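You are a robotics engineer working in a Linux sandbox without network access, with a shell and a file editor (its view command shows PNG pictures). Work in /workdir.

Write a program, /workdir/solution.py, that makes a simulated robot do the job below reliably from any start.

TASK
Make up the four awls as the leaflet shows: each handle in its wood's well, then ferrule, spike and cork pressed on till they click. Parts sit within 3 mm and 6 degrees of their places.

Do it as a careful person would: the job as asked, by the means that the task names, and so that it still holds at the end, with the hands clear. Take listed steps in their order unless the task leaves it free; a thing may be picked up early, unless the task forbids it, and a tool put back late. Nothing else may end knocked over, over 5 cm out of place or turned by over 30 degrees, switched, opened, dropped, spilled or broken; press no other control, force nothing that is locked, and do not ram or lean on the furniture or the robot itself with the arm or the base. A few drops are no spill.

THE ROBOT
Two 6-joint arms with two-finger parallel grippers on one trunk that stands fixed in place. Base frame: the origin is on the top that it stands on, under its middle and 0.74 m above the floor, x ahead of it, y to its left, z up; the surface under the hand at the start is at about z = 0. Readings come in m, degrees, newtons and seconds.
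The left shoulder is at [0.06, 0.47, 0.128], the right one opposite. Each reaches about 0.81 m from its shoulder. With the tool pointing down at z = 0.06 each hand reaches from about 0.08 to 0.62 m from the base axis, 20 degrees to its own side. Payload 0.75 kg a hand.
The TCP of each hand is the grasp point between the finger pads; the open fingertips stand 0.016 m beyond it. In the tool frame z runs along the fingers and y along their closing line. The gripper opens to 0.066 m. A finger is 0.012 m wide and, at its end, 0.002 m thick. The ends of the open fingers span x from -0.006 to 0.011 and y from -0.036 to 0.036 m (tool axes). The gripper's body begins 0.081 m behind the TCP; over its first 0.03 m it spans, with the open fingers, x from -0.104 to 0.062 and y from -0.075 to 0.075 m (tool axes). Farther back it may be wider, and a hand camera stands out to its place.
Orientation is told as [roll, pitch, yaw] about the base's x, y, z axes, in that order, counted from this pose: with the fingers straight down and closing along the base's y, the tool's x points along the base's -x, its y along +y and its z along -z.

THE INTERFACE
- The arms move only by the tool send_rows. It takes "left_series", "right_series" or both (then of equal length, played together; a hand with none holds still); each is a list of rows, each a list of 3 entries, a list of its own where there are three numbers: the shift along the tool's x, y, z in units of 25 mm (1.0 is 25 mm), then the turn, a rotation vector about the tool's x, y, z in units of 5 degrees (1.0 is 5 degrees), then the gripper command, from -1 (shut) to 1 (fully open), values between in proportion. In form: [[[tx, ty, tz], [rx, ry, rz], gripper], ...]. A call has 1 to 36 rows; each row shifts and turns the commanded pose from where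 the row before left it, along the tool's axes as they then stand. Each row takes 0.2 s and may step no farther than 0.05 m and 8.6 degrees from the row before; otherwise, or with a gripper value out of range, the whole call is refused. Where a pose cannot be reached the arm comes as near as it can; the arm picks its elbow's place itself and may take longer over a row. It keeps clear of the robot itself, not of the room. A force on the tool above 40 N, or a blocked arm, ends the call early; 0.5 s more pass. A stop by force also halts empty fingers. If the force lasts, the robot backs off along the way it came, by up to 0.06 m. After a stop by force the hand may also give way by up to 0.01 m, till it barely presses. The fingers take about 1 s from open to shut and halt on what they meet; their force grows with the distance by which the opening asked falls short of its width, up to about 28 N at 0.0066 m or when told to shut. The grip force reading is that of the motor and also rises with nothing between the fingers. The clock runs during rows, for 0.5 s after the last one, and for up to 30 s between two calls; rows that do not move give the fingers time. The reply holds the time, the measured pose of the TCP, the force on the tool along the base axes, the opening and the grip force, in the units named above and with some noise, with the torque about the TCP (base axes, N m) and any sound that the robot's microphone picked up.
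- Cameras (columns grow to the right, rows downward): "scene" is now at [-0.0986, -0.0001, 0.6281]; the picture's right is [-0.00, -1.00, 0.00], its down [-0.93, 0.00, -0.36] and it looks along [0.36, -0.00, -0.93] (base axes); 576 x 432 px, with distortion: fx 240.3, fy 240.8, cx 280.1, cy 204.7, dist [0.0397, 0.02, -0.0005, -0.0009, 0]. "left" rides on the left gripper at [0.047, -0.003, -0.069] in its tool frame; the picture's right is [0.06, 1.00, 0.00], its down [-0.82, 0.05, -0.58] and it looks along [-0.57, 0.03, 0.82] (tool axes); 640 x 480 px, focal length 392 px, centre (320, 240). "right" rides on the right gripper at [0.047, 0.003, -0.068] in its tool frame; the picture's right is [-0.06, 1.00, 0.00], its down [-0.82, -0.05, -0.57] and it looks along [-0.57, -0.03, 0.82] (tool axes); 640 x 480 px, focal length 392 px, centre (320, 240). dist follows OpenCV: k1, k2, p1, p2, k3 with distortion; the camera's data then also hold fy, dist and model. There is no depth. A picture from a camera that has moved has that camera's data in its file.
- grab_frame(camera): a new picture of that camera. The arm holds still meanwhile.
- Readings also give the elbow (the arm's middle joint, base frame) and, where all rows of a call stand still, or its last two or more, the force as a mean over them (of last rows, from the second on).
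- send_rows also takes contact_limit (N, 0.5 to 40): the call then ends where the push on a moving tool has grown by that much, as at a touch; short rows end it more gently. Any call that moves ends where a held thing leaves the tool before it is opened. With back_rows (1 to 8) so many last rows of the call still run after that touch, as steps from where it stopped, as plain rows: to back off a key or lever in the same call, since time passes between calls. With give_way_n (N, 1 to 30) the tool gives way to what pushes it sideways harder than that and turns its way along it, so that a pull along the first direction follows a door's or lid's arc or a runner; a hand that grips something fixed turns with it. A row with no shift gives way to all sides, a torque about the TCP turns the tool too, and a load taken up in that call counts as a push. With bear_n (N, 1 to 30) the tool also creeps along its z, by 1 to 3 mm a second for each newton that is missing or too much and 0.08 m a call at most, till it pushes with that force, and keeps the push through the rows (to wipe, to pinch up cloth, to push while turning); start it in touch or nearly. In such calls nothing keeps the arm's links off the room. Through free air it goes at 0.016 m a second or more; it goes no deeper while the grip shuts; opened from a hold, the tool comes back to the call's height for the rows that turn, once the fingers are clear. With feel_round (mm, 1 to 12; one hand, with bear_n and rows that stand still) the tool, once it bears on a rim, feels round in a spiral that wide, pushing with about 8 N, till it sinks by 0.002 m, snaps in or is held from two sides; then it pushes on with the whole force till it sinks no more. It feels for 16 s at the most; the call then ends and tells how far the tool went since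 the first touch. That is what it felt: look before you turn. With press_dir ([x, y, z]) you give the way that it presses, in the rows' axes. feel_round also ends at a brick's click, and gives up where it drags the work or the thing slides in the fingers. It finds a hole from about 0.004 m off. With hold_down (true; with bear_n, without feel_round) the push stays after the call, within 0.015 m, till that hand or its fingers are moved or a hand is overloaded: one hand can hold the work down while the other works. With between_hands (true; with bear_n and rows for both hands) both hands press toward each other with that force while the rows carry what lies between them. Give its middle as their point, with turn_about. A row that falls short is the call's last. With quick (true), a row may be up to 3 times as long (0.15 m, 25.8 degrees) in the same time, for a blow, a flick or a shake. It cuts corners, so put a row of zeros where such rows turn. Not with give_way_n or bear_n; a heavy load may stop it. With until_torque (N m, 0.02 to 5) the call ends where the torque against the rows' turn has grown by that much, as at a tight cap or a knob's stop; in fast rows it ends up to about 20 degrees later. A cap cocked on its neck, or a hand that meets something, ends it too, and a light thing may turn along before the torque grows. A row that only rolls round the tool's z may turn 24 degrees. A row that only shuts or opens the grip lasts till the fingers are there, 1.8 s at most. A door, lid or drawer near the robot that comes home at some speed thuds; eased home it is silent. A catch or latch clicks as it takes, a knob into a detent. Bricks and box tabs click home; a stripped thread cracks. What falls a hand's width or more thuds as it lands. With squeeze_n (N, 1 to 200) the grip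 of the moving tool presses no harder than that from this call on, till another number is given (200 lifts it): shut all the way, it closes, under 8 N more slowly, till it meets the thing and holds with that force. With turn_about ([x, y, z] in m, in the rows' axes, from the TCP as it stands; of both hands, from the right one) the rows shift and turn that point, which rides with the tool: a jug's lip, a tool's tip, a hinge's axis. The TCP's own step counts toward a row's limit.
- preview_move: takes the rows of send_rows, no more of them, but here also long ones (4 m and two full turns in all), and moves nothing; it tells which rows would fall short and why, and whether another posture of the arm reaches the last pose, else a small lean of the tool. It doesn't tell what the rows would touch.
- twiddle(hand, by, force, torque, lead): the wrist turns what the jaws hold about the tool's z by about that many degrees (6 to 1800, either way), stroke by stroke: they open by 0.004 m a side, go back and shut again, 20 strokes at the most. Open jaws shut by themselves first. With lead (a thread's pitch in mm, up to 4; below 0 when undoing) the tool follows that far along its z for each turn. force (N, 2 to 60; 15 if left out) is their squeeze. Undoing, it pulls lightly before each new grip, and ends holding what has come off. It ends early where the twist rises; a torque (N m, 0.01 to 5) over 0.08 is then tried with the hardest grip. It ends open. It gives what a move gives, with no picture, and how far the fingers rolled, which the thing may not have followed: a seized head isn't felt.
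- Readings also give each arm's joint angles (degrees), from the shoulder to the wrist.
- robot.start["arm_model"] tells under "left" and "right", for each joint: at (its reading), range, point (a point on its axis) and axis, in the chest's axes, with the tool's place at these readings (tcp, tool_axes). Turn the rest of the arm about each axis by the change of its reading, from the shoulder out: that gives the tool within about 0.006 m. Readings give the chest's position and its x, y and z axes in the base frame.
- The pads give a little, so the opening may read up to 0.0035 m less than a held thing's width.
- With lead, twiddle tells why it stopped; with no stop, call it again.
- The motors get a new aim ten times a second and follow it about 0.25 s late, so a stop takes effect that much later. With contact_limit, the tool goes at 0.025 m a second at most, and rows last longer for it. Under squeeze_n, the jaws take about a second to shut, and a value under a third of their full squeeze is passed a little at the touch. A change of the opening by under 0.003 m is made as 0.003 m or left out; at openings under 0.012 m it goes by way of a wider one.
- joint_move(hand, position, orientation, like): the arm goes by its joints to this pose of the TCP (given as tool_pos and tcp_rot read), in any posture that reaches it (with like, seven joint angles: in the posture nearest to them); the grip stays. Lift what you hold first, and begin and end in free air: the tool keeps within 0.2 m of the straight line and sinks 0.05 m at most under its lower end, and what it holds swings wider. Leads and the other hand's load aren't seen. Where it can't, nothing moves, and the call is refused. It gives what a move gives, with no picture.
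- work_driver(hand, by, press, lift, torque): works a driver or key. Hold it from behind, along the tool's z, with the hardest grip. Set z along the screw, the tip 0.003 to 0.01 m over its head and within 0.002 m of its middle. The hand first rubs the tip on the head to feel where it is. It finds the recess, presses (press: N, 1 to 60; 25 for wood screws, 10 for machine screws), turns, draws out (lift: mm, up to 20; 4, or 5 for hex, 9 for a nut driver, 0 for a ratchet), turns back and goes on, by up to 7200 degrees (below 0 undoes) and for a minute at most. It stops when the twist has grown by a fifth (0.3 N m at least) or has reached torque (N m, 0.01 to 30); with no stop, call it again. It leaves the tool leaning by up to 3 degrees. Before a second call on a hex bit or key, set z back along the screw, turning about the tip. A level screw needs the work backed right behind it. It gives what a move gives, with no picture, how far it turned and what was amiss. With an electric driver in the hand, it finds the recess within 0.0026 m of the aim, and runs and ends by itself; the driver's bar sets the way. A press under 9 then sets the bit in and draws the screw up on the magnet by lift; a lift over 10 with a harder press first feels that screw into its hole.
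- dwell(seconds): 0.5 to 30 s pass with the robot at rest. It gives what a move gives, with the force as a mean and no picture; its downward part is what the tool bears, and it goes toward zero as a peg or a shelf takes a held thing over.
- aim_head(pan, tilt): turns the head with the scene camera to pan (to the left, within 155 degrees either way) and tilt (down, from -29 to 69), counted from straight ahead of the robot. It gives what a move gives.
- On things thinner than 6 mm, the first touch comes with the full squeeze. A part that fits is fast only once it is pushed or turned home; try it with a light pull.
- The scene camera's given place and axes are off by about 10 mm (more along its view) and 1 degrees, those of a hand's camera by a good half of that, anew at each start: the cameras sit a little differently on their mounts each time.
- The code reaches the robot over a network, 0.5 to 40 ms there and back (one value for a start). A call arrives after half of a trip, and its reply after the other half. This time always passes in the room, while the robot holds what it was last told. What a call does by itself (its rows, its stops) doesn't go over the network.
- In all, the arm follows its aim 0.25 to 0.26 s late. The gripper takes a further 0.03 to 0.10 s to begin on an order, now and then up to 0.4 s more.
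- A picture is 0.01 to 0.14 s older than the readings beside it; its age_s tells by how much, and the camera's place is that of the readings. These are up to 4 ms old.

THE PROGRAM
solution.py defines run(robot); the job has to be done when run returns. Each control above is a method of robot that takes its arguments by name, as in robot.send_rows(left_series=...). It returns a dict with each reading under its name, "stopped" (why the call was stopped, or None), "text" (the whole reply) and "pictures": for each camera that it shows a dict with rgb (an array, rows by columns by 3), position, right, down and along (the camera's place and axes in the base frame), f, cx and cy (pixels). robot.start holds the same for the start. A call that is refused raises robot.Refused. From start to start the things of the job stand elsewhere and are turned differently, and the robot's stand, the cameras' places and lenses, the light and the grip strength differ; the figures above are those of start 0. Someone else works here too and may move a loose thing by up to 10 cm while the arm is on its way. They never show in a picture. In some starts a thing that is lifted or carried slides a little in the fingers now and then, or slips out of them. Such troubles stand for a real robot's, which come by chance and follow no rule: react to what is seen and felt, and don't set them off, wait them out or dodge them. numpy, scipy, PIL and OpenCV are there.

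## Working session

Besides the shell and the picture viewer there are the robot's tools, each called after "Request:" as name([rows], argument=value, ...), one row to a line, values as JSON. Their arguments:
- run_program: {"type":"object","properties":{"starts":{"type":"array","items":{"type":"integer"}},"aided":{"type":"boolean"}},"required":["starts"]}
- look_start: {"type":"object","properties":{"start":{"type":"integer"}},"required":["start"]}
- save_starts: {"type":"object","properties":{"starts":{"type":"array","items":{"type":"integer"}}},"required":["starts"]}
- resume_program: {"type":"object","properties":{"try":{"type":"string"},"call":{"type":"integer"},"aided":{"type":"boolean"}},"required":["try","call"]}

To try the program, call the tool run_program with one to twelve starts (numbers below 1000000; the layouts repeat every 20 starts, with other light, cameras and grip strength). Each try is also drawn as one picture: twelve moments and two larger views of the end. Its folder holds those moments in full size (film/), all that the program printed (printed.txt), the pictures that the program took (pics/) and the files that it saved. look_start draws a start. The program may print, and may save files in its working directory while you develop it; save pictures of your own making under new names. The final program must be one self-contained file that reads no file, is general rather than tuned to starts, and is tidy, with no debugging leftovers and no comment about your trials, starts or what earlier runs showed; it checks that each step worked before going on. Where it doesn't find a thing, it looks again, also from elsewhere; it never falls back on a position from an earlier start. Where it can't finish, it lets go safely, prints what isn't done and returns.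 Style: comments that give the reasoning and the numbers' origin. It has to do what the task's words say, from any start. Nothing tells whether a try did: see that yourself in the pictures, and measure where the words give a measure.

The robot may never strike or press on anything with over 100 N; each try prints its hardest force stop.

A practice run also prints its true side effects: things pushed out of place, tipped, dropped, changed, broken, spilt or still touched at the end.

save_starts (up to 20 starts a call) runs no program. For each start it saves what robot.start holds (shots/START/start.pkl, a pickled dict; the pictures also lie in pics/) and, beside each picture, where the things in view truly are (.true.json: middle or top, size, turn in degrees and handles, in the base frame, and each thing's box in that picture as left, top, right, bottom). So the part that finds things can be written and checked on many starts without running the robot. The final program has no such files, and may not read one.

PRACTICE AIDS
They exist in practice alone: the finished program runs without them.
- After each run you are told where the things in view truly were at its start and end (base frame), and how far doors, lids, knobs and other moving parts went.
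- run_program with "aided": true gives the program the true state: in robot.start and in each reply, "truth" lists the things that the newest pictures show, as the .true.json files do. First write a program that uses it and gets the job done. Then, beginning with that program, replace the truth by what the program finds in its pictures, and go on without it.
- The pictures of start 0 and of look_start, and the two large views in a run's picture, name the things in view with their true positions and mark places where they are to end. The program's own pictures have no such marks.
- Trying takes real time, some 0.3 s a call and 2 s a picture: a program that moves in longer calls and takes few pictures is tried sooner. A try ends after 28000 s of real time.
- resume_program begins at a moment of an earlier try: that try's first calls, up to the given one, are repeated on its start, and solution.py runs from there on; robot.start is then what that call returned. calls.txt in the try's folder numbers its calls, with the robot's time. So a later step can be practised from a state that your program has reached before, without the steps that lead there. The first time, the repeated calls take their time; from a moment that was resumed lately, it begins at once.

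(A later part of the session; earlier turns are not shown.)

```bash
cd /workdir && cat src/c_vision.py
```

```text
# ---------------------------------------------------------------- shapes

def segment(a, b, count, lo=0.05, hi=0.95):
    """Points along a line, and its direction at each."""
    a, b = np.array(a, float), np.array(b, float)
    return a + np.linspace(lo, hi, count)[:, None] * (b - a), np.tile(unit(b - a), (count, 1))


def circle(centre, radius, count):
    a = (np.arange(count) + 0.5) * 2 * np.pi / count
    return centre + radius * np.c_[np.cos(a), np.sin(a), 0 * a], np.c_[-np.sin(a), np.cos(a), 0 * a]


class Convex:
    """A convex solid that can hide things and be run into."""

    def __init__(self, corners):
        self.corners = np.asarray(corners, float)
        self.planes = np.unique(ConvexHull(corners).equations.round(7), axis=0)

    def distance(self, points):
        """Exact before a face, too small off an edge, and so on the safe side."""
        return (self.planes[:, :3] @ points.reshape(-1, 3).T + self.planes[:, 3:]).max(0).reshape(points.shape[:-1])

    def hides(self, eye, points):
        start = self.planes[:, :3] @ eye + self.planes[:, 3]
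        rate = (points - eye) @ self.planes[:, :3].T
        t = -start / np.where(np.abs(rate) < 1e-12, 1e-12, rate)
        enter = np.where(rate < 0, t, 0).max(1)
        return np.maximum(enter, 0) < np.minimum(np.where(rate >= 0, t, 1).min(1), 0.995)


class Turned:
    """A part that is round about its z. The profile lists (radius, z) in mm from the middle of
    the foot outward, up and back in; a third entry marks a sharp edge that shows as a line."""

    def __init__(self, profile, trust):
        self.profile, self.trust = np.array([p[:2] for p in profile]) * MM, trust
        self.sharp = [i for i, p in enumerate(profile) if len(p) > 2]
        self.radius, self.height = self.profile.max(0)
        step = np.roll(self.profile, -1, 0) - self.profile
        self.normals = unit(np.c_[step[:, 1], -step[:, 0]])
        # Edge points lie closer on a thin part's ends, and wider apart along a long flank, so that both have a say.
        self.spacing = np.clip(self.radius / 8, 0.4 * MM, 1.3 * MM)
        at, normal = [], []
        for i, side in enumerate(length(step)):
            if self.normals[i, 0] > 0.05:
                count = max(1, round(side / max(self.spacing, self.height / self.radius * 0.08 * MM)))
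                at += [self.profile[i] + step[i] * (k + 0.5) / count for k in range(count)]
                normal += [self.normals[i]] * count
        self.flank, self.flank_normals = np.array(at), np.array(normal)
        rings = np.array([circle([0, 0, z], r, 14)[0] for r, z in self.profile])
        self.pieces = [np.vstack(rings[i:i + 2]) for i in np.flatnonzero(self.normals[:, 0] > 0.05)]
        # The section as a picture, 0.1 mm a cell, for testing lines of sight.
        self.section = np.zeros((int(self.height * 1e4) + 4, int(self.radius * 1e4) + 4), np.uint8)
        cv2.fillPoly(self.section, [np.round(self.profile * 1e4 + [0, 1]).astype(np.int32)], 1)
        self.section = cv2.erode(self.section, np.ones((3, 3), np.uint8))

    def lowest(self, T):
        """The height of its lowest point at this pose."""
        return T[2, 3] + (self.profile @ [-length(T[:2, 2]), T[2, 2]]).min()

    def outline(self, eye):
        """Edge points as seen from the eye: places, normals of their planes of sight (outward),
        and the colour step expected across them (none: anything may lie behind)."""
        reach, bearing = np.hypot(eye[0], eye[1]), np.arctan2(eye[1], eye[0])
        (r, z), (nr, nz) = self.flank.T, self.flank_normals.T
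        cos = (r - nz * (eye[2] - z) / nr) / reach
        points, normals, plain = [], [], []
        for side in (1, -1):
            a = bearing + side * np.arccos(np.clip(cos, -1, 1))
            points.append(np.c_[r * np.cos(a), r * np.sin(a), z][np.abs(cos) < 1])
            normals.append(np.c_[nr * np.cos(a), nr * np.sin(a), nz][np.abs(cos) < 1])
            plain += [True] * len(points[-1])
        for i, (r, z) in enumerate(self.profile):
            if r < 0.5 * MM:
                continue
            ring, along = circle([0, 0, z], r, max(12, int(2 * np.pi * r / self.spacing)))
            faces = [np.c_[ring[:, :2] / r * n[0], np.full(len(ring), n[1])] for n in self.normals[[i - 1, i]]]
            seen = [((eye - ring) * n).sum(1) > 0 for n in faces]
            keep = seen[0] | seen[1] if i in self.sharp else seen[0] ^ seen[1]
            normal = unit(np.cross(ring - eye, along))
            normal *= np.sign((normal * (faces[0] + faces[1])).sum(1))[:, None]
            points.append(ring[keep])
            normals.append(normal[keep])
            plain += [i not in self.sharp] * keep.sum()
        points, normals = np.vstack(points), np.vstack(normals)
        # A rounded edge does not show against the same part behind it.
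        keep = ~self.hides(eye, eye + (points + 0.15 * MM * normals - eye) * np.where(plain, 1.5, 1)[:, None])
        return points[keep], normals[keep], np.zeros((keep.sum(), 3))

    def hides(self, eye, points):
        ray = points - eye
        flat = (ray[:, :2] ** 2).sum(1) + 1e-12
        nearest = -(ray[:, :2] @ eye[:2]) / flat
        half = np.sqrt(np.maximum(self.radius ** 2 - eye[:2] @ eye[:2] + nearest ** 2 * flat, 0) / flat)
        ends = np.sort((np.array([0, self.height]) - eye[2]) / (ray[:, 2:] + 1e-12), axis=1)
        lo = np.maximum(np.maximum(nearest - half, ends[:, 0]), 0)
        hi = np.minimum(np.minimum(nearest + half, ends[:, 1]), 0.996)
        near = np.flatnonzero(hi > lo)
        t = lo[near, None] + (hi - lo)[near, None] * np.linspace(0, 1, 40)
        x = eye + t[..., None] * ray[near, None]
        row = np.clip(np.round(x[..., 2] * 1e4 + 1).astype(int), 0, self.section.shape[0] - 1)
        col = np.clip(np.round(np.hypot(x[..., 0], x[..., 1]) * 1e4).astype(int), 0, self.section.shape[1] - 1)
        hidden = np.zeros(len(points), bool)
        hidden[near] = self.section[row, col].any(1)
        return hidden


class Compound:
    """A shape made of convex solids."""

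    def __init__(self, solids):
        self.solids, self.pieces = solids, [solid.corners for solid in solids]

    def hides(self, eye, points):
        return np.any([solid.hides(eye, points) for solid in self.solids], axis=0)


class Edged(Compound):
    """A shape with fixed edges. Each runs so that, seen from outside, the colour step given with
    it (red, green, blue) is met on crossing it from left to right."""

    trust = 50

    def __init__(self, edges, solids):
        super().__init__(solids)
        self.points, self.along = (np.vstack([e[0][k] for e in edges]) for k in (0, 1))
        self.steps = np.vstack([np.tile(unit(np.array(e[1], float)), (len(e[0][0]), 1)) for e in edges])

    def outline(self, eye):
        return self.points, unit(np.cross(self.points - eye, self.along)), self.steps


def box_corners(lo, hi):
    return np.array([[x, y, z] for x in (lo[0], hi[0]) for y in (lo[1], hi[1]) for z in (lo[2], hi[2])])


def rectangle(lo, hi, z, spacing):
    corners = [(lo[0], lo[1], z), (hi[0], lo[1], z), (hi[0], hi[1], z), (lo[0], hi[1], z)]
    return [segment(a, b, max(3, int(np.linalg.norm(np.subtract(a, b)) / spacing)), 0.08, 0.92)
            for a, b in zip(corners, corners[1:] + corners[:1])]


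# The rack, measured in pictures. Its origin is on its top, in the middle of the row of wells; x
# points away from the labels.
RACK_HEIGHT = 0.0322
RACK_LO, RACK_HI = np.array([-0.046, -0.1446]), np.array([0.0295, 0.1446])
WELLS = np.array([[0, y, 0] for y in (0.096, 0.032, -0.032, -0.096)])
LABEL_AT, LABEL_HALF = np.array([-0.034, 0]), np.array([0.00653, 0.02903])


def rack_shape():
    edges = [(side, (-1, -0.3, 0)) for side in rectangle(RACK_LO, RACK_HI, 0, 0.005)[:3]]
    for well in WELLS:
        middle = well[:2] + LABEL_AT
        edges += [(side, (0, -0.3, -1)) for side in rectangle(middle - LABEL_HALF, middle + LABEL_HALF, 0.0002, 0.003)]
        edges.append((circle(well, 0.01875, 32), (1, 1, 0.5)))
    return Edged(edges, [Convex(box_corners([*RACK_LO, -RACK_HEIGHT], [*RACK_HI, -0.0005]))])


def finger_shape(opening):
    """Both fingers in the tool's frame. The corners (mm, y from the pad) were triangulated in the
    hand cameras' pictures: the fingers meet at their tips and spread behind them."""
    near, far, outer = (9.0, 0.04, 16.1), (-0.9, -0.11, 15.8), (9.0, 1.57, 16.1)
    far_back, outer_back = (-18.1, 4.74, -31.0), (15.8, 16.5, -18.0)
    tip = [near, far, outer, (-0.9, 1.6, 15.8), (-25, 6.7, -50), (-25, 28, -50), (22.2, 6.7, -50), (22.2, 30.5, -50)]
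    root = box_corners((-27, 8, -81), (24, 45, -42))
    edges, solids = [], []
    for side in (1, -1):
        def place(p):
            return ((np.array(p) + [-1.0, 0, 0.4]) * MM + [0, opening / 2, 0]) * [1, side, 1]
        for a, b, count, lo, hi in ((near, far, 10, 0.1, 0.9), (far, far_back, 30, 0.03, 1), (outer_back, outer, 30, 0, 0.97)):
            points, along = segment(place(a), place(b), count, lo, hi)
            edges.append(((points, along * side), (1, 1, 1)))
        solids += [Convex(place(tip)), Convex(place(root))]
    return Edged(edges, solids)


RACK = rack_shape()
LABELS = Compound([Convex(box_corners([*LABEL_AT - LABEL_HALF, 0], [*LABEL_AT + LABEL_HALF, 0.001]) + well) for well in WELLS])

# The loose block that the spikes stand in, and the leaflet's folded card, measured like the rack.
# The block's origin is under its middle; the leaflet's is in the middle of its front foot.
BLOCK_HALF, BLOCK_HEIGHT = np.array([0.025, 0.08]), 0.028
BLOCK_HOLES = np.array([[0, y, 0.006] for y in (0.06, 0.02, -0.02, -0.06)])
BLOCK = Edged([(side, (-1, -0.3, 0)) for side in rectangle(-BLOCK_HALF, BLOCK_HALF, BLOCK_HEIGHT - 0.0012, 0.003)],
              [Convex(box_corners([*-BLOCK_HALF, 0], [*BLOCK_HALF, BLOCK_HEIGHT - 0.0016]))])
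LEAFLET = Edged([(segment(a, b, count), (-1, 0, 0)) for a, b, count in (((0.02, 0.2, 0.062), (0, 0.2, 0.007), 20),
                                                                        ((0, 0.2, 0.007), (0, -0.2, 0.007), 50),
                                                                        ((0, -0.2, 0.007), (0.02, -0.2, 0.062), 20))],
                [Convex([(x, y, z) for x, z in ((-0.006, 0), (0.0965, 0.28), (0.2, 0)) for y in (-0.22, 0.22)])])
# The window behind the leaflet, and the neighbours' leaflets to either side. The origin is under the
# leaflet's front foot, in line with the rack.
WALLS = Compound([Convex(box_corners(*ends)) for ends in (((0.21, -1, -0.1), (0.6, 1, 1)), ((-0.1, 0.7, 0), (0.3, 1, 0.3)),
                                                          ((-0.1, -1, 0), (0.3, -0.7, 0.3)))])

# The parts' profiles were fitted to their outlines in close pictures. Gloss shifts the edges of metal, so those count less.
HANDLE = Turned([(0, 0), (12.5, 0), (15.7, 1.6), (16.9, 6), (17, 20), (17, 29), (16.4, 34), (12.8, 44), (10, 53),
                 (10.2, 57), (11.4, 62), (11.1, 64), (10.6, 66, "sharp"), (6.25, 66), (6.25, 79), (5.5, 80), (3.5, 80),
                 (2.65, 79, "sharp"), (2.65, 56), (0, 56)], 30)
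FERRULE = Turned([(7.1, 0), (8.05, 0), (8.42, 0.3), (8.42, 13.7), (8.05, 14), (7.1, 14), (6.7, 13.5), (6.6, 0.5)], 15)
SPIKE = Turned([(0, 0), (2, 0), (2.46, 0.5), (2.46, 66), (1.9, 78), (0.4, 92), (0, 92)], 10)
CORK = Turned([(0, 15), (2.7, 15), (2.7, 1.2), (3.8, 0, "sharp"), (8.1, 0, "sharp"), (8.7, 1.2), (7.5, 22.8), (6.9, 24, "sharp"),
               (0, 24)], 15)


# ---------------------------------------------------------------- pictures and fitting

class Body:
    """A shape at a pose. With a parent, the pose is in the parent's frame and rides along."""

    def __init__(self, shape, T, parent=None):
        self.shape, self.T, self.parent = shape, T, parent
        self.covariance = None  # of its twist, after the last fit

    @property
    def world(self):
        return self.T if self.parent is None else self.parent.world @ self.T

    @world.setter
    def world(self, T):
        self.T = T if self.parent is None else inverse(self.parent.world) @ T

    def rides_on(self, other):
        return self is other or (self.parent is not None and self.parent.rides_on(other))

    def hides(self, eye, points):
        back = inverse(self.world)
        return self.shape.hides(apply(back, eye), apply(back, points))


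def camera_pose(shot):
    return pose(shot["position"], nearest_rotation(np.transpose([shot["right"], shot["down"], shot["along"]])))


class Picture:
    """A picture, freed of lens distortion, and the body that is its camera."""

    def __init__(self, shot, camera):
        self.camera, self.f = camera, shot["f"]
        self.centre = np.array([shot["cx"], shot["cy"]]) - 0.5  # pixel middles have whole numbers
        rgb = np.ascontiguousarray(shot["rgb"])
        if "dist" in shot:
            lens, plain = (np.array([[self.f, 0, self.centre[0]], [0, fy, self.centre[1]], [0, 0, 1]])
                           for fy in (shot["fy"], self.f))
            rgb = cv2.undistort(rgb, lens, np.asarray(shot["dist"], float), None, plain)
        self.rgb = rgb.astype(np.float32)
        self.size = np.array(rgb.shape[1::-1])

    @property
    def eye(self):
        return self.camera.world[:3, 3]

    def project(self, points):
        """Pixels and depths of points in the world."""
        x = apply(inverse(self.camera.world), points)
        return x[..., :2] / np.maximum(x[..., 2:], 1e-3) * self.f + self.centre, x[..., 2]

    def rays(self, pixels):
        xy = (np.asarray(pixels, float) - self.centre) / self.f
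        return np.concatenate([xy, np.ones_like(xy[..., :1])], -1) @ self.camera.world[:3, :3].T

    def on_level(self, pixels, z):
        rays = self.rays(pixels)
        return self.eye + rays * (z - self.eye[2]) / rays[..., 2:]

    def inside(self, pixels, border=4):
        return ((pixels > border) & (pixels < self.size - 1 - border)).all(-1)

    def sample(self, pixels, image=None):
        pixels = pixels.astype(np.float32)
        return cv2.remap(self.rgb if image is None else image, pixels[..., 0], pixels[..., 1],
                         cv2.INTER_LINEAR, borderMode=cv2.BORDER_REPLICATE)

    def silhouette(self, shape, T, corner, size):
        """A mask of the shape at this pose, in a window of the picture."""
        mask = np.zeros(size[::-1], np.uint8)
        for piece in shape.pieces:
            pixels = np.round((self.project(apply(T, piece))[0] - corner) * 16).astype(np.int32)
            cv2.fillConvexPoly(mask, cv2.convexHull(pixels), 1, shift=4)
        return mask

    def outline(self, body, blockers):
        """The body's edge points in view: world places, pixels, normals in the picture, the pixels
        that each moves along its normal for a shift in the world, and the colour steps."""
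        T = body.world
        points, normals, steps = body.shape.outline(apply(inverse(T), self.eye))
        points, normals = apply(T, points), normals @ T[:3, :3].T
        pixels, depth = self.project(points)
        keep = self.inside(pixels) & (depth > 0.02)
        for other in blockers:
            if other is not body and keep.any():
                # An edge within 2 pixels of something nearer is as good as hidden.
                aside = normals[keep] * (2 * depth[keep, None] / self.f)
                keep[keep] = ~(other.hides(self.eye, points[keep] + aside) | other.hides(self.eye, points[keep] - aside))
        flat = (normals @ self.camera.world[:3, :3])[:, :2]
        gain = normals * (self.f / (np.maximum(depth, 1e-3) * (np.linalg.norm(flat, axis=1) + 1e-9)))[:, None]
        return points[keep], pixels[keep], unit(flat)[keep], gain[keep], steps[keep]

    def edges(self, pixels, normals, steps, reach):
        """How far along each normal the edge lies, and its contrast against the local brightness."""
        s = np.arange(-2 * round(reach) - 5, 2 * round(reach) + 6) / 2
        line = pixels[:, None] + s[:, None] * normals[:, None]
        along = np.c_[-normals[:, 1], normals[:, 0]][:, None]
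        cut = sum(self.sample(line + k * along) for k in (-1, 0, 1)) / 3
        slope = 2 * gaussian_filter1d(cut, 1.4, axis=1, order=1)
        known = steps.any(1)[:, None]
        rise = np.where(known, np.einsum("nkc,nc->nk", slope, steps), np.linalg.norm(slope, axis=2))
        contrast = rise / (gaussian_filter1d(cut.mean(2), 4, axis=1) + 20)
        peak = (rise[:, 4:-4] >= rise[:, 3:-5]) & (rise[:, 4:-4] > rise[:, 5:-3])
        # Beyond a clear contrast, nearness counts for more than strength.
        merit = np.where(peak, np.tanh(contrast[:, 4:-4] / 0.12), 0) * np.exp(-0.5 * (s[4:-4] / (0.8 * reach)) ** 2)
        k, i = merit.argmax(1) + 4, np.arange(len(pixels))
        a, b, c = rise[i, k - 1], rise[i, k], rise[i, k + 1]
        offset = s[k] + 0.5 * np.clip(0.5 * (a - c) / np.minimum(a - 2 * b + c, -1e-6), -1, 1)
        return offset, np.where(merit.max(1) > 0, contrast[i, k], 0)

    def gradients(self, blur):
        smooth = np.log(cv2.GaussianBlur(self.rgb, (0, 0), blur) + 20)
        return np.stack([cv2.Sobel(smooth, cv2.CV_32F, *d) / 8 for d in ((1, 0), (0, 1))], 2) * blur

    def search(self, body, blockers, reach, variants=(None,), blur=1.5):
        """Slides the body's outline over the picture, for each of some poses of it. Returns the
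        best score (0 to 1) and the world pose that goes with it."""
        field, kept, best = self.gradients(blur), body.T, (-1.0, body.world)
        stride = max(1, int(blur))
        grid = np.arange(-(int(reach) // stride), int(reach) // stride + 1) * stride
        shifts = np.stack(np.meshgrid(grid, grid), -1).reshape(-1, 2)
        for variant in variants:
            if variant is not None:
                body.world = variant
            points, pixels, normals, _, steps = self.outline(body, blockers)
            if len(points) >= 12:
                pick = np.linspace(0, len(points) - 1, min(len(points), 120)).astype(int)
                at = np.clip(np.round(pixels[pick]).astype(int) + shifts[:, None], 0, self.size - 1)
                slope = field[at[..., 1], at[..., 0]]
                nx, ny = normals[pick].T[:, :, None].astype(np.float32)
                across = slope[..., 0, :] * nx + slope[..., 1, :] * ny
                if steps.any():
                    rise = (across * steps[pick].astype(np.float32)).sum(2)
                else:
                    lengthwise = slope[..., 1, :] * nx - slope[..., 0, :] * ny
                    rise = np.linalg.norm(across, axis=2) - np.linalg.norm(lengthwise, axis=2)
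                score = np.tanh(rise / 0.08).mean(1) * (1 - 0.15 * (shifts ** 2).sum(1) / (reach ** 2 + 1))
                if score.max() > best[0]:
                    middle, depth = self.project(points.mean(0))
                    moved = (self.rays(middle + shifts[score.argmax()]) - self.rays(middle)) * depth
                    best = score.max(), shifted(body.world, moved)
            body.T = kept
        return best


def carry(offset):
    """Turns a twist about one point into the same motion about a point that lies offset from it."""
    A = np.eye(6)
    A[:3, 3:] = np.cross(np.eye(3), offset).T
    return A


def spread(shift, tilt, axes=np.eye(3), pivot=np.zeros(3)):
    """Inverse covariance of a body's twist, from standard deviations (mm, degrees) along these axes
    that hold for a pivot, given as an offset from the body's origin."""
    info = np.zeros((6, 6))
    info[:3, :3] = axes @ np.diag(1 / (np.broadcast_to(shift, 3) * MM) ** 2) @ axes.T
    info[3:, 3:] = axes @ np.diag(1 / (np.broadcast_to(tilt, 3) * DEG) ** 2) @ axes.T
    return carry(pivot).T @ info @ carry(pivot)


# Of an outline's points in view: the share that lie on an edge, their number, and how exactly they lie there (0 to 1).
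Quality = namedtuple("Quality", "share count closeness")


def fit(views, free, blockers, reaches=(6, 4, 3, 2, 2)):
    """Moves bodies until their outlines lie on the edges in the pictures.

    views: (picture, body) pairs. free: (body, expected world pose, inverse covariance) for each
    body that may move, hands included. Returns the quality of each view, and the covariance of all the twists."""
    bodies = [body for body, _, _ in free]
    expected = [T if body.parent is None else inverse(body.parent.world) @ T for body, T, _ in free]
    size = 6 * len(free)
    swell = np.zeros(len(views))  # blur and gloss make an outline look a little fat or thin
    for reach in reaches:
        prior = np.diag(np.r_[np.zeros(size), np.full(len(views), 1 / 0.3 ** 2)])
        pull = np.r_[np.zeros(size), -swell]
        for k, (body, _, info) in enumerate(free):
            prior[6 * k:6 * k + 6, 6 * k:6 * k + 6] = info
            goal = expected[k] if body.parent is None else body.parent.world @ expected[k]
            pull[6 * k:6 * k + 6] = twist_to(body.world, goal)
        rows, misses, weights, quality = [np.zeros((0, len(pull)))], [[]], [[]], []
        for v, (picture, body) in enumerate(views):
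            points, pixels, normals, gain, steps = picture.outline(body, blockers)
            if len(points) < 6:
                quality.append(Quality(0.0, 0, 0.0))
                continue
            miss, contrast = picture.edges(pixels + swell[v] * normals, normals, steps, reach)
            J = np.zeros((len(points), len(pull)))
            J[:, size + v] = 1
            for k, mover in enumerate(bodies):
                sign = int(body.rides_on(mover)) - int(picture.camera.rides_on(mover))
                if sign:
                    J[:, 6 * k:6 * k + 6] = sign * np.c_[gain, np.cross(points - mover.world[:3, 3], gain)]
            found = (contrast > 0.025) & (np.abs(miss) < 1.0)
            quality.append(Quality(found.mean(), len(found), (found * np.exp(-(miss / 0.7) ** 2)).mean()))
            rows.append(J)
            misses.append(miss)
            # Neighbouring points err alike, so a view counts as a limited number of 0.35 pixel each.
            weights.append(np.clip((contrast - 0.015) / 0.05, 0, 1) * min(1, body.shape.trust / len(points)) / 0.35 ** 2)
        J, miss, weight = np.vstack(rows), np.concatenate(misses), np.concatenate(weights)
        step = np.zeros(len(pull))
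        for width in reach * np.array([1.0, 0.6, 0.4, 0.25, 0.25]):
            w = weight / (1 + ((miss - J @ step) / width) ** 2) ** 2
            normal = prior + J.T @ (J * w[:, None])
            step = np.linalg.solve(normal, prior @ pull + J.T @ (w * miss))
        moved = [nudged(body.world, step[6 * k:6 * k + 6]) for k, body in enumerate(bodies)]
        moved = [T if body.parent is None else inverse(body.parent.world) @ T for body, T in zip(bodies, moved)]
        for body, T in zip(bodies, moved):
            body.T = T
        swell += step[size:]
    return quality, np.linalg.inv(normal)[:size, :size]
```

```bash
cd /workdir && cat src/d_arm.py src/e_room.py
```

```text
# ---------------------------------------------------------------- calibration and arm motion

class Calibration:
    """A Kalman filter for what the readings get wrong. Per arm it holds an offset for each joint and
    a small twist of the tool, and then the place and turn of the rack, which is screwed down and so
    serves as the target in every picture that shows it."""

    # The hand is said to be 2 to 6 degrees off; most of that is in the wrist.
    ARM_DOUBT = np.r_[np.radians([1.2, 0.5, 0.6, 3, 2.5, 2.5]), [0.5 * MM] * 3, [0.35 * DEG] * 3]
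    RACK_DOUBT = np.r_[0.02, 0.02, 0.2 * MM, 2 * DEG]
    # What constant offsets leave unexplained in a single posture.
    POSTURE_DOUBT = np.r_[[0.4 * MM] * 3, [0.12 * DEG] * 3]

    def __init__(self):
        self.x = np.r_[np.zeros(26), RACK_HEIGHT, 0]
        self.P = np.diag(np.r_[self.ARM_DOUBT, self.ARM_DOUBT, self.RACK_DOUBT] ** 2)
        self.rack = Body(RACK, np.eye(4))

    def place_rack(self, T):
        self.x[[24, 25, 27]] = *T[:2, 3], azimuth_of(T[:3, 0])
        self.rack.T = pose(self.x[24:27], about(Z, self.x[27]))

    def fix_rack(self):
        """From here on the rack defines the frame, so that what has been found stays where it is."""
        self.P -= self.P[:, 24:] @ np.linalg.solve(self.P[24:, 24:], self.P[24:])

    def update(self, arm, picture, blockers):
        """Fits the rack in a hand's picture and corrects the hand's pose by it. Tells whether the rack was seen."""
        rack, hand = self.rack.T, arm.hand.T
        arm_to_rack = carry(rack[:3, 3] - hand[:3, 3])
        H = np.zeros((6, 28))
        H[:3, 24:27], H[5, 27] = np.eye(3), 1
        H[:, arm.slot] = -arm_to_rack @ np.c_[arm.chain.jacobian(arm.q + arm.errors[:6], hand[:3, 3]), np.kron(np.eye(2), hand[:3, :3])]
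        S = H @ self.P @ H.T + arm_to_rack @ np.diag(self.POSTURE_DOUBT ** 2) @ arm_to_rack.T
        seen, reaches = Body(RACK, rack), (7, 5, 3, 2, 2)
        if np.sqrt(S.diagonal()[:3].max()) > 2 * MM:
            ray = unit(rack[:3, 3] - picture.eye)
            guesses = [nudged(rack, np.r_[ray * depth * MM, 0, 0, yaw * DEG]) for depth in (-15, 0, 15) for yaw in (-4, 0, 4)]
            seen.T, reaches = picture.search(seen, blockers, 70, guesses, blur=4)[1], (14, 10) + reaches
        [quality], C = fit([(picture, seen)], [(seen, rack, np.linalg.inv(S))], blockers, reaches)
        if quality.share < 0.75 or quality.count < 75:
            return False
        K = self.P @ H.T @ np.linalg.inv(S)
        self.x += K @ twist_to(rack, seen.T)
        self.P -= K @ (S - C) @ K.T
        self.rack.T = pose(self.x[24:27], about(Z, self.x[27]))
        # What remains belongs to this posture: the hand takes it up until it next travels.
        arm.correct(self.rack.T @ inverse(seen.T) @ hand)
        return True


class Arm:
    """One arm. Angles (q) are as the motors read them; poses are where the hand truly is."""

    # The wrist keeps 22 degrees from its singularity. Beyond 76 degrees toward the other shoulder
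    # the upper arm meets the trunk, and with the elbow bent by less than 26 the height is unsteady.
    LOW, HIGH = np.radians([[-75.5, -50, 26, -165, 22, -165], [100, 70, 148, 165, 120, 165]])
    STIFFNESS = np.array([43, 265, 227, 78, 37, 10.4])  # the joints are springs; N m per radian, measured in presses
    NIMBLE = [1, 3, 4]  # the shoulder and the wrist's first two joints, which make the small moves
    WIDEST = 0.066

    def __init__(self, robot, side, calibration):
        self.robot, self.side, self.calibration = robot, side, calibration
        self.outward = 1 if side == "left" else -1
        self.slot = slice(0, 12) if side == "left" else slice(12, 24)
        self.chain = Chain(robot.start["arm_model"][side], np.array(robot.start["chest position"]))
        self.hand, self.local, self.corrected, self.held = Body(None, np.eye(4)), np.eye(4), False, None
        self.sighted = set()  # the awls that it has seen in this posture
        self.grip, self.clicks = 1.0, 0
        # The tool's readings are off by a steady twist of about a millimetre. The sums are for its least-squares
        # estimate, and begin with the weight of a guess of zero.
        self.bias, self.sums = np.zeros(6), np.c_[0.05 * np.eye(3), np.zeros((3, 2))]
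        self.take(robot.start)
        self.aim, self.sent = self.chain.forward(self.q), self.q
        self.first = self.read, camera_pose(robot.start["pictures"][side])
        self.camera = Body(None, self.mount, self.hand)

    # ---- where it is

    @property
    def errors(self):
        return self.calibration.x[self.slot]

    @property
    def mount(self):
        """The camera's pose on the tool, as the robot tells it."""
        return inverse(nudged(self.first[0], -self.bias)) @ self.first[1]

    @property
    def tool(self):
        return pose(self.errors[6:9], turn(self.errors[9:])) @ self.local

    def pose_at(self, q):
        return self.chain.forward(q + self.errors[:6]) @ self.tool

    def solve(self, T):
        return self.chain.solve(T @ inverse(self.tool)) - self.errors[:6]

    def spare(self, q):
        """How far the angles are inside their limits; below zero, they are outside."""
        q = q * [self.outward, 1, 1, 1, 1, 1]
        return np.minimum(q - self.LOW, self.HIGH - q)

    def correct(self, T):
        """Takes T as the hand's true pose in this posture; None goes back to the calibration."""
        self.local, self.corrected, self.sighted = np.eye(4), T is not None, set()
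        if self.corrected:
            self.local = inverse(self.pose_at(self.q)) @ T
        self.hand.T = self.pose_at(self.q)

    def take(self, reply):
        R = Rotation.from_euler("xyz", reply[self.side + "_tcp_rot"], degrees=True).as_matrix() @ attitude(0, 0)
        self.read, self.angles = pose(reply[self.side + "_tool_pos"], R), reply[self.side + "_joint angles"]
        self.q = self.chain.solve(nudged(self.read, -self.bias))
        self.opening = reply[self.side + "_opening"]
        self.clicks += "snap" in str(reply.get("heard"))
        self.hand.T, self.hand.shape = self.pose_at(self.q), finger_shape(self.opening)

    def picture(self):
        """Takes a picture. The camera's place is free of the readings' bias, which thus shows as the hand turns."""
        reply = self.robot.grab_frame(camera=self.side)
        shot = reply["pictures"][self.side]
        self.clicks += "snap" in str(reply.get("heard"))
        turned = np.eye(3) - self.read[:3, :3] @ self.first[0][:3, :3].T
        miss = twist_to(camera_pose(shot) @ inverse(self.first[1]) @ self.first[0], self.read)
        self.sums += turned.T @ np.c_[turned, miss[:3], miss[3:]]
        self.bias = np.linalg.solve(self.sums[:, :3], self.sums[:, 3:]).T.ravel()
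        self.q = self.chain.solve(camera_pose(shot) @ inverse(self.mount))  # the joints creep between calls
        self.hand.T = self.pose_at(self.q)
        return Picture(shot, self.camera)

    def find_fingers(self, picture):
        """Shifts the camera on its mount until the fingers are where the picture shows them."""
        fingers = Body(self.hand.shape, self.hand.T)
        self.camera.T = self.mount
        ray = unit(fingers.T[:3, 3] - picture.eye)
        seen = picture.search(fingers, [], 110, [shifted(fingers.T, ray * k * MM) for k in range(-30, 31, 2)], blur=3)[1]
        self.camera.world = self.hand.T @ inverse(seen) @ self.camera.world
        [quality], _ = fit([(picture, self.hand)], [(self.camera, self.hand.T @ self.mount, spread(6, 0.4))], [], (8, 5, 3, 2, 2))
        return quality.share > 0.8

    # ---- how it moves

    def send(self, commands, **options):
        """One row for each set of commanded angles. A stop or a row that falls short is a setback."""
        for first in range(0, len(commands), 36):
            rows, aim = [], self.aim
            for T in self.chain.forward(np.array(commands[first:first + 36])):
                step = (twist_to(aim, T).reshape(2, 3) @ aim[:3, :3] / [[0.025], [5 * DEG]]).round(7)
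                rows.append([*step.tolist(), self.grip])
                aim = T
            reply = self.robot.send_rows(**{self.side + "_series": rows}, **options)
            self.take(reply)
            if reply["stopped"] or "out of reach" in reply["text"]:
                self.aim, self.sent = self.chain.forward(self.q), self.q
                raise Setback(reply["stopped"] or "a pose was out of reach")
            self.aim = aim
        self.sent = commands[-1]

    @staticmethod
    def band(q):
        """The middle and half the width of the band of commands within which friction keeps the joints at these angles.
        Shoulder and elbow sag under the arm's weight. The figures (degrees) are a least-squares fit to small moves in many postures."""
        sag = 0.14 + 1.04 * np.sin(q[1]) + 0.65 * np.sin(q[1] + q[2])
        return q - np.radians([0, sag, 0.29, 0, 0, 0]), np.radians([0.1, 0.44 + 0.53 * abs(sag), 0.35, 0.07, 0.15, 0.19])

    def follow(self, path, fine=False):
        """Goes through these angles. Each joint's command keeps to the band's edge while the joint moves, and
        for two more rows as it lags. Then it returns to the middle, where the joint does not creep on."""
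        path = np.array([self.q, *path] + [path[-1]] * 3)
        steps = np.diff(path, axis=0)
        moving = np.sign(steps) * (np.abs(steps) > 0.004 * DEG)
        way = moving.copy()
        for lag in (1, 2):
            way[lag:] = np.where(way[lag:], way[lag:], moving[:-lag])
        middle, half = np.swapaxes([self.band(q) for q in path[1:]], 0, 1)
        commands = middle + way * half
        if fine:  # the robot ignores steps of about a millimetre, unless the tool also turns a little
            commands[-3::-2, 5] -= 1 * DEG
        self.send(commands)

    def swing(self, corners):
        """Straight lines in joint space, in rows of at most 30 mm and 6 degrees, halting at each corner."""
        path = []
        for a, b in zip([self.q, *corners], corners):
            T = self.chain.forward(np.linspace(a, b, 21))
            steps = np.array([length(twist_to(A, B).reshape(2, 3)) for A, B in zip(T, T[1:])])
            rows = int(20 * (steps / [0.03, 6 * DEG]).max()) + 2
            path += [*np.linspace(a, b, rows + 1)[1:], b]
        self.follow(path[:-1])

    def slide(self, goal, step=0.008):
        """A straight line to a pose, or by a shift."""
        begin = self.hand.T
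        twist = np.r_[goal, 0, 0, 0] if np.ndim(goal) == 1 else twist_to(begin, goal)
        rows = int(max(length(twist[:3]) / step, length(twist[3:]) / (4 * DEG))) + 2
        path = self.solve(np.array([nudged(begin, twist * k / rows) for k in range(1, rows + 1)]))
        if self.spare(path[-1]).min() < min(-8 * DEG, self.spare(self.q).min() - 2 * DEG):
            raise Setback("a pose was beyond the joints' limits")
        before = self.q  #D
        self.follow(path, fine=True)
        note('slid', twist_to(self.chain.forward(path[-1]), self.chain.forward(self.q)) * TW, (self.q - path[-1]) / DEG * 10, (path[-1] - before) / DEG)  #D

    def trim(self, point, goal):
        """Takes a point that rides with the hand to a goal nearby. The wrist's first two joints line it up, then the
        shoulder moves alone: these have little play, and friction holds the others."""
        J = self.chain.jacobian(self.q + self.errors[:6], point)[:3]
        wrist, shoulder = np.zeros((2, 6))
        shoulder[1], *wrist[3:5] = np.linalg.solve(J[:, self.NIMBLE], goal - point)
        shares = np.linspace(0, 1, 3 + int(length(J @ shoulder) / 0.003))[:, None]
        self.follow([self.q + wrist / 2, self.q + wrist, *(self.q + wrist + shoulder * shares)], fine=True)

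    def feel_down(self, point, spot):
        """Lowers a point that rides with the hand to a spot, in steps so short that it presses with only some 4 N if it lands
        on something first. Tells whether it did."""
        grip, stalls = apply(inverse(self.hand.T), point), 0
        while point[2] > spot[2] + 1 * MM and stalls < 2:
            self.trim(point, np.r_[spot[:2], point[2] - 3.5 * MM])
            before, point = point, apply(self.hand.T, grip)
            stalls += before[2] - point[2] < 1.5 * MM
            note('felt', (point - spot) / MM, self.robot.last[self.side + '_force'])  #D
        return stalls == 2

    def press(self, point, force, depth):
        """Pushes down with a point that rides with the hand, 3 N more at each step. Sideways drift is steered against. It ends
        at a click, after sinking by depth, or on sliding off. Tells whether it was borne up to the full force instead."""
        clicks, grip = self.clicks, apply(inverse(self.hand.T), point)
        rock = np.r_[np.zeros(5), 1.5 * DEG]  # makes the robot take small steps, as in follow
        middle, half = self.band(self.q)
        self.sent = middle - half * np.sign(self.chain.jacobian(self.q, point)[2]) * [0, 1, 1, 0, 1, 0]
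        borne = False
        with suppress(Setback):  # the robot stops by itself at 40 N, or if the part gets away from the fingers
            for _ in range(round(force / 3)):
                now = apply(self.hand.T, grip)
                J = self.chain.jacobian(self.q + self.errors[:6], now)[:3]
                step = J.T @ (-3 * UP) / self.STIFFNESS
                step[self.NIMBLE] += 0.7 * np.linalg.solve(J[:, self.NIMBLE], (point - now) * [1, 1, 0])
                self.send([self.sent + step / 2 + rock, self.sent + step, self.sent + step + rock, self.sent + step])
                note('press', 3 * (_ + 1), (apply(self.hand.T, grip) - point) / MM, self.robot.last[self.side + '_force'], self.opening, self.clicks > clicks)  #D
                moved = apply(self.hand.T, grip) - point
                borne = self.clicks == clicks and -moved[2] < depth and length(moved[:2]) < 2.5 * MM
                if not borne:
                    break
            self.relax()
        return borne

    def relax(self):
        """Takes the push off whatever the hand bears on."""
        self.send(np.linspace(self.sent, self.band(self.q)[0], 5)[1:])

    def set_opening(self, width, wait=True):
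        self.grip = float(np.clip(2 * width / self.WIDEST - 1, -1, 1))
        if wait:
            self.send([self.sent] * 3)

    def get_in_step(self):
        """Rows count from the commanded pose, which is not told and strays over long moves; a joint move sets it to a known one."""
        sent = self.band(self.q)[0]
        aim = self.chain.forward(sent)
        told = nudged(aim, self.bias)
        angles = Rotation.from_matrix(told[:3, :3] @ attitude(0, 0)).as_euler("xyz", degrees=True)
        with suppress(self.robot.Refused):  # then nothing has changed
            self.take(self.robot.joint_move(hand=self.side, position=told[:3, 3].tolist(), orientation=angles.tolist(), like=self.angles))
            self.sent, self.aim = sent, aim


# ---------------------------------------------------------------- obstacles and paths

def edge_points(corners, pairs, spacing):
    return np.vstack([segment(corners[a], corners[b], int(length(corners[a] - corners[b]) / spacing) + 2, 0, 1)[0]
                      for a, b in pairs])


BOX_EDGES = [(a, a + bit) for bit in (1, 2, 4) for a in range(8) if not a & bit]
# The gripper's body, measured in one hand's pictures of the other: a bar that carries the fingers, and a block
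# that stands out opposite the camera.
PALM = [Convex(box_corners(*ends) * MM) for ends in (((-35, -75, -151), (32, 75, -77)), ((-106, -25, -151), (0, 25, -88)))]
PALM_POINTS = np.unique(np.vstack([edge_points(box.corners, BOX_EDGES, 0.04) for box in PALM]).round(5), axis=0)
# A finger as a wedge from its tip to the body; y counts from the pad.
FINGER = Convex(np.array([[x, y, z] for xs, ys, z in (((-3, 9), (0, 2), 16.4), ((-38, 31), (0, 40), -77))
                          for x in xs for y in ys]) * MM)
FINGER_POINTS = np.unique(edge_points(FINGER.corners, [(0, 4), (1, 5), (2, 6), (3, 7)], 0.012).round(5), axis=0)


class Room:
    """Everything that an arm can run into: solids (bodies made of convex pieces) and balls."""

    def __init__(self, arms, fixtures, parts):
        self.arms, self.fixtures, self.parts = arms, fixtures, parts

    @property
    def solids(self):
        return self.fixtures + [part for part in self.parts if not len(part.kind.balls)]

    @staticmethod
    def links(arm, q):
        """Balls along the forearm, at the wrist and round the camera: centres and radii."""
        _, elbow, wrist = arm.chain.frames(q + arm.errors[:6])
        centres = [elbow + (wrist - elbow) * k for k in np.linspace(0, 1, 7)]
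        centres += [apply(arm.pose_at(q), p) for p in ([0, 0, -0.16], [0.052, 0, -0.078])]
        return np.stack(centres, -2), np.r_[np.full(8, 0.055), 0.02]

    def robot_balls(self, arm, other_arm=True):
        """The head's mast, the arms' bases and the other arm, as (x, y, z, radius)."""
        balls = [[0, 0, 0.015, 0.055]] + [[-0.13 * z, 0, z, 0.048] for z in np.arange(0.05, 0.6, 0.04)]
        for other in self.arms:
            balls += [[*other.chain.shoulder[:2], z, radius] for z, radius in ((-0.03, 0.115), (0.05, 0.075), (0.12, 0.08))]
            if other is not arm and other_arm:
                balls += [*np.column_stack(self.links(other, other.q)), [*apply(other.hand.T, [-0.02, 0, -0.08]), 0.14]]
        return np.array(balls)

    def outer_points(self, arm, T, opening, load):
        """Balls on the fingers, the palm (which counts as 3 mm larger) and the load: centres and radii."""
        fingers = np.vstack([(FINGER_POINTS + [0, opening / 2, 0]) * [1, side, 1] for side in (1, -1)])
        own = np.vstack([np.c_[fingers, np.zeros(len(fingers))], np.c_[PALM_POINTS, np.full(len(PALM_POINTS), 3 * MM)], load])
        return apply(T, own[:, :3]), own[:, 3]

    def clearance(self, arm, q, opening, skip=(), landing=False):
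        """The least distance between the arm, at each of these angles, and anything but skip. A landing is
        planned ahead: the other arm will have made way, and fingers and load may near the table."""
        T = arm.pose_at(q)
        balls = np.vstack([self.robot_balls(arm, not landing)]
                          + [part.balls(part.world) for part in self.parts if part not in skip and part is not arm.held])
        load = arm.held.balls(arm.held.T) if arm.held and not landing else np.zeros((0, 4))
        own, links = self.outer_points(arm, T, opening, load), self.links(arm, q)
        points, radii = np.concatenate([own[0], links[0]], 1), np.r_[own[1], links[1]]
        gaps = [(points[..., 2] - radii)[:, 2 * len(FINGER_POINTS) if landing else 0:]]
        # Only what comes near the box round all the points can matter.
        lo, hi = points.min(0).min(0), points.max(0).max(0)
        balls = balls[length(np.clip(balls[:, :3], lo, hi) - balls[:, :3]) < balls[:, 3] + 0.11]
        for body in self.solids:
            for solid in body.shape.solids if body not in skip else []:
                planes = solid.planes @ inverse(body.world)
                if (box_corners(lo, hi) @ planes[:, :3].T + planes[:, 3]).min(0).max() < 0.11:
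                    gaps.append((planes[:, :3] @ points.reshape(-1, 3).T + planes[:, 3:]).max(0).reshape(len(q), -1) - radii)
        rounded = slice(len(own[1]) - len(load), None)
        between = cdist(points[:, rounded].reshape(-1, 3), balls[:, :3]).reshape(*points[:, rounded].shape[:2], len(balls)) - balls[:, 3]
        local = apply(inverse(T), balls[:, :3])
        local[..., 1] = np.abs(local[..., 1])
        gaps += [between.min(2, initial=1) - radii[rounded], FINGER.distance(local - [0, opening / 2, 0]) - balls[:, 3]]
        gaps += [box.distance(local) - balls[:, 3] - 3 * MM for box in PALM]
        return np.min([gap.min(1, initial=1) for gap in gaps], axis=0)

    def route(self, arm, goal):
        """Corners of a path to the goal angles. Swinging the shoulder back lifts the hand nearly straight
        up and is possible in any posture, so paths rise that way, cross over and come down again."""
        def raised(q, angle):
            return q - np.array([0, min(angle * DEG, q[1] - arm.LOW[1]), 0, 0, 0, 0])

        def tightness(corners):
            """By how much the path falls short of 25 mm clearance, and of a height at which it passes over
            any loose thing (0.1 m at most) that has not been seen; near its ends, less will do."""
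            q = np.vstack([np.linspace(a, b, int(np.abs(b - a).max() / (1.5 * DEG)) + 2) for a, b in zip(corners, corners[1:])])
            T, gap = arm.pose_at(q), self.clearance(arm, q, arm.opening)
            points, radii = self.outer_points(arm, T, arm.opening, arm.held.balls(arm.held.T) if arm.held else np.zeros((0, 4)))
            height, tcp = (points[..., 2] - radii).min(1), T[:, :3, 3]
            wanted = np.min([gap[end] + 0.15 * length(tcp - tcp[end]) for end in (0, -1)], axis=0)
            lofty = np.min([height[end] + length((tcp - tcp[end])[:, :2]) for end in (0, -1)], axis=0)
            return max((np.minimum(wanted, 0.025) - gap).max(), (np.minimum(lofty, 0.11) - height).max() / 2)

        rises = sorted(((a, b) for a in (0, 6, 13, 22, 34) for b in (0, 6, 13, 22, 34)), key=sum)
        routes = [[raised(arm.q, a), raised(goal, b)] for a, b in rises]
        drawn_in = [np.r_[q[0], np.radians([-25, 110]), (arm.q[3:] + goal[3:]) / 2] for q in (arm.q, goal)]
        routes += [[raised(arm.q, a), *drawn_in, raised(goal, b)] for a, b in rises if a and b]
        best = None
        for corners in routes:
            corners = [arm.q] + [b for a, b in zip([arm.q, *corners], [*corners, goal]) if np.abs(b - a).max() > 1e-6]
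            short = tightness(corners) if len(corners) > 1 else 0
            if best is None or short < best[0] - 1 * MM:
                best = short, corners[1:]
            if short < 2 * MM:
                break
        if best[0] > 12 * MM:
            raise Setback("there was no free path")
        return best[1]

    def travel(self, arm, goal):
        """Takes the hand to a pose by a free path, after the other arm has made way."""
        for other in self.arms:
            if other is not arm and np.abs(other.q - self.home(other)).max() > 8 * DEG:
                self.park(other)
        arm.correct(None)
        arm.swing(self.route(arm, arm.solve(goal)) or [arm.q])
        arm.get_in_step()

    @staticmethod
    def home(arm):
        """Drawn in before its own shoulder, clear of the other arm's work and of the head's view."""
        return arm.chain.solve(pose(arm.chain.shoulder + [0.2, 0, 0.14], attitude(0, 0)))

    def park(self, arm):
        arm.correct(None)
        arm.swing(self.route(arm, self.home(arm)) or [arm.q])
```

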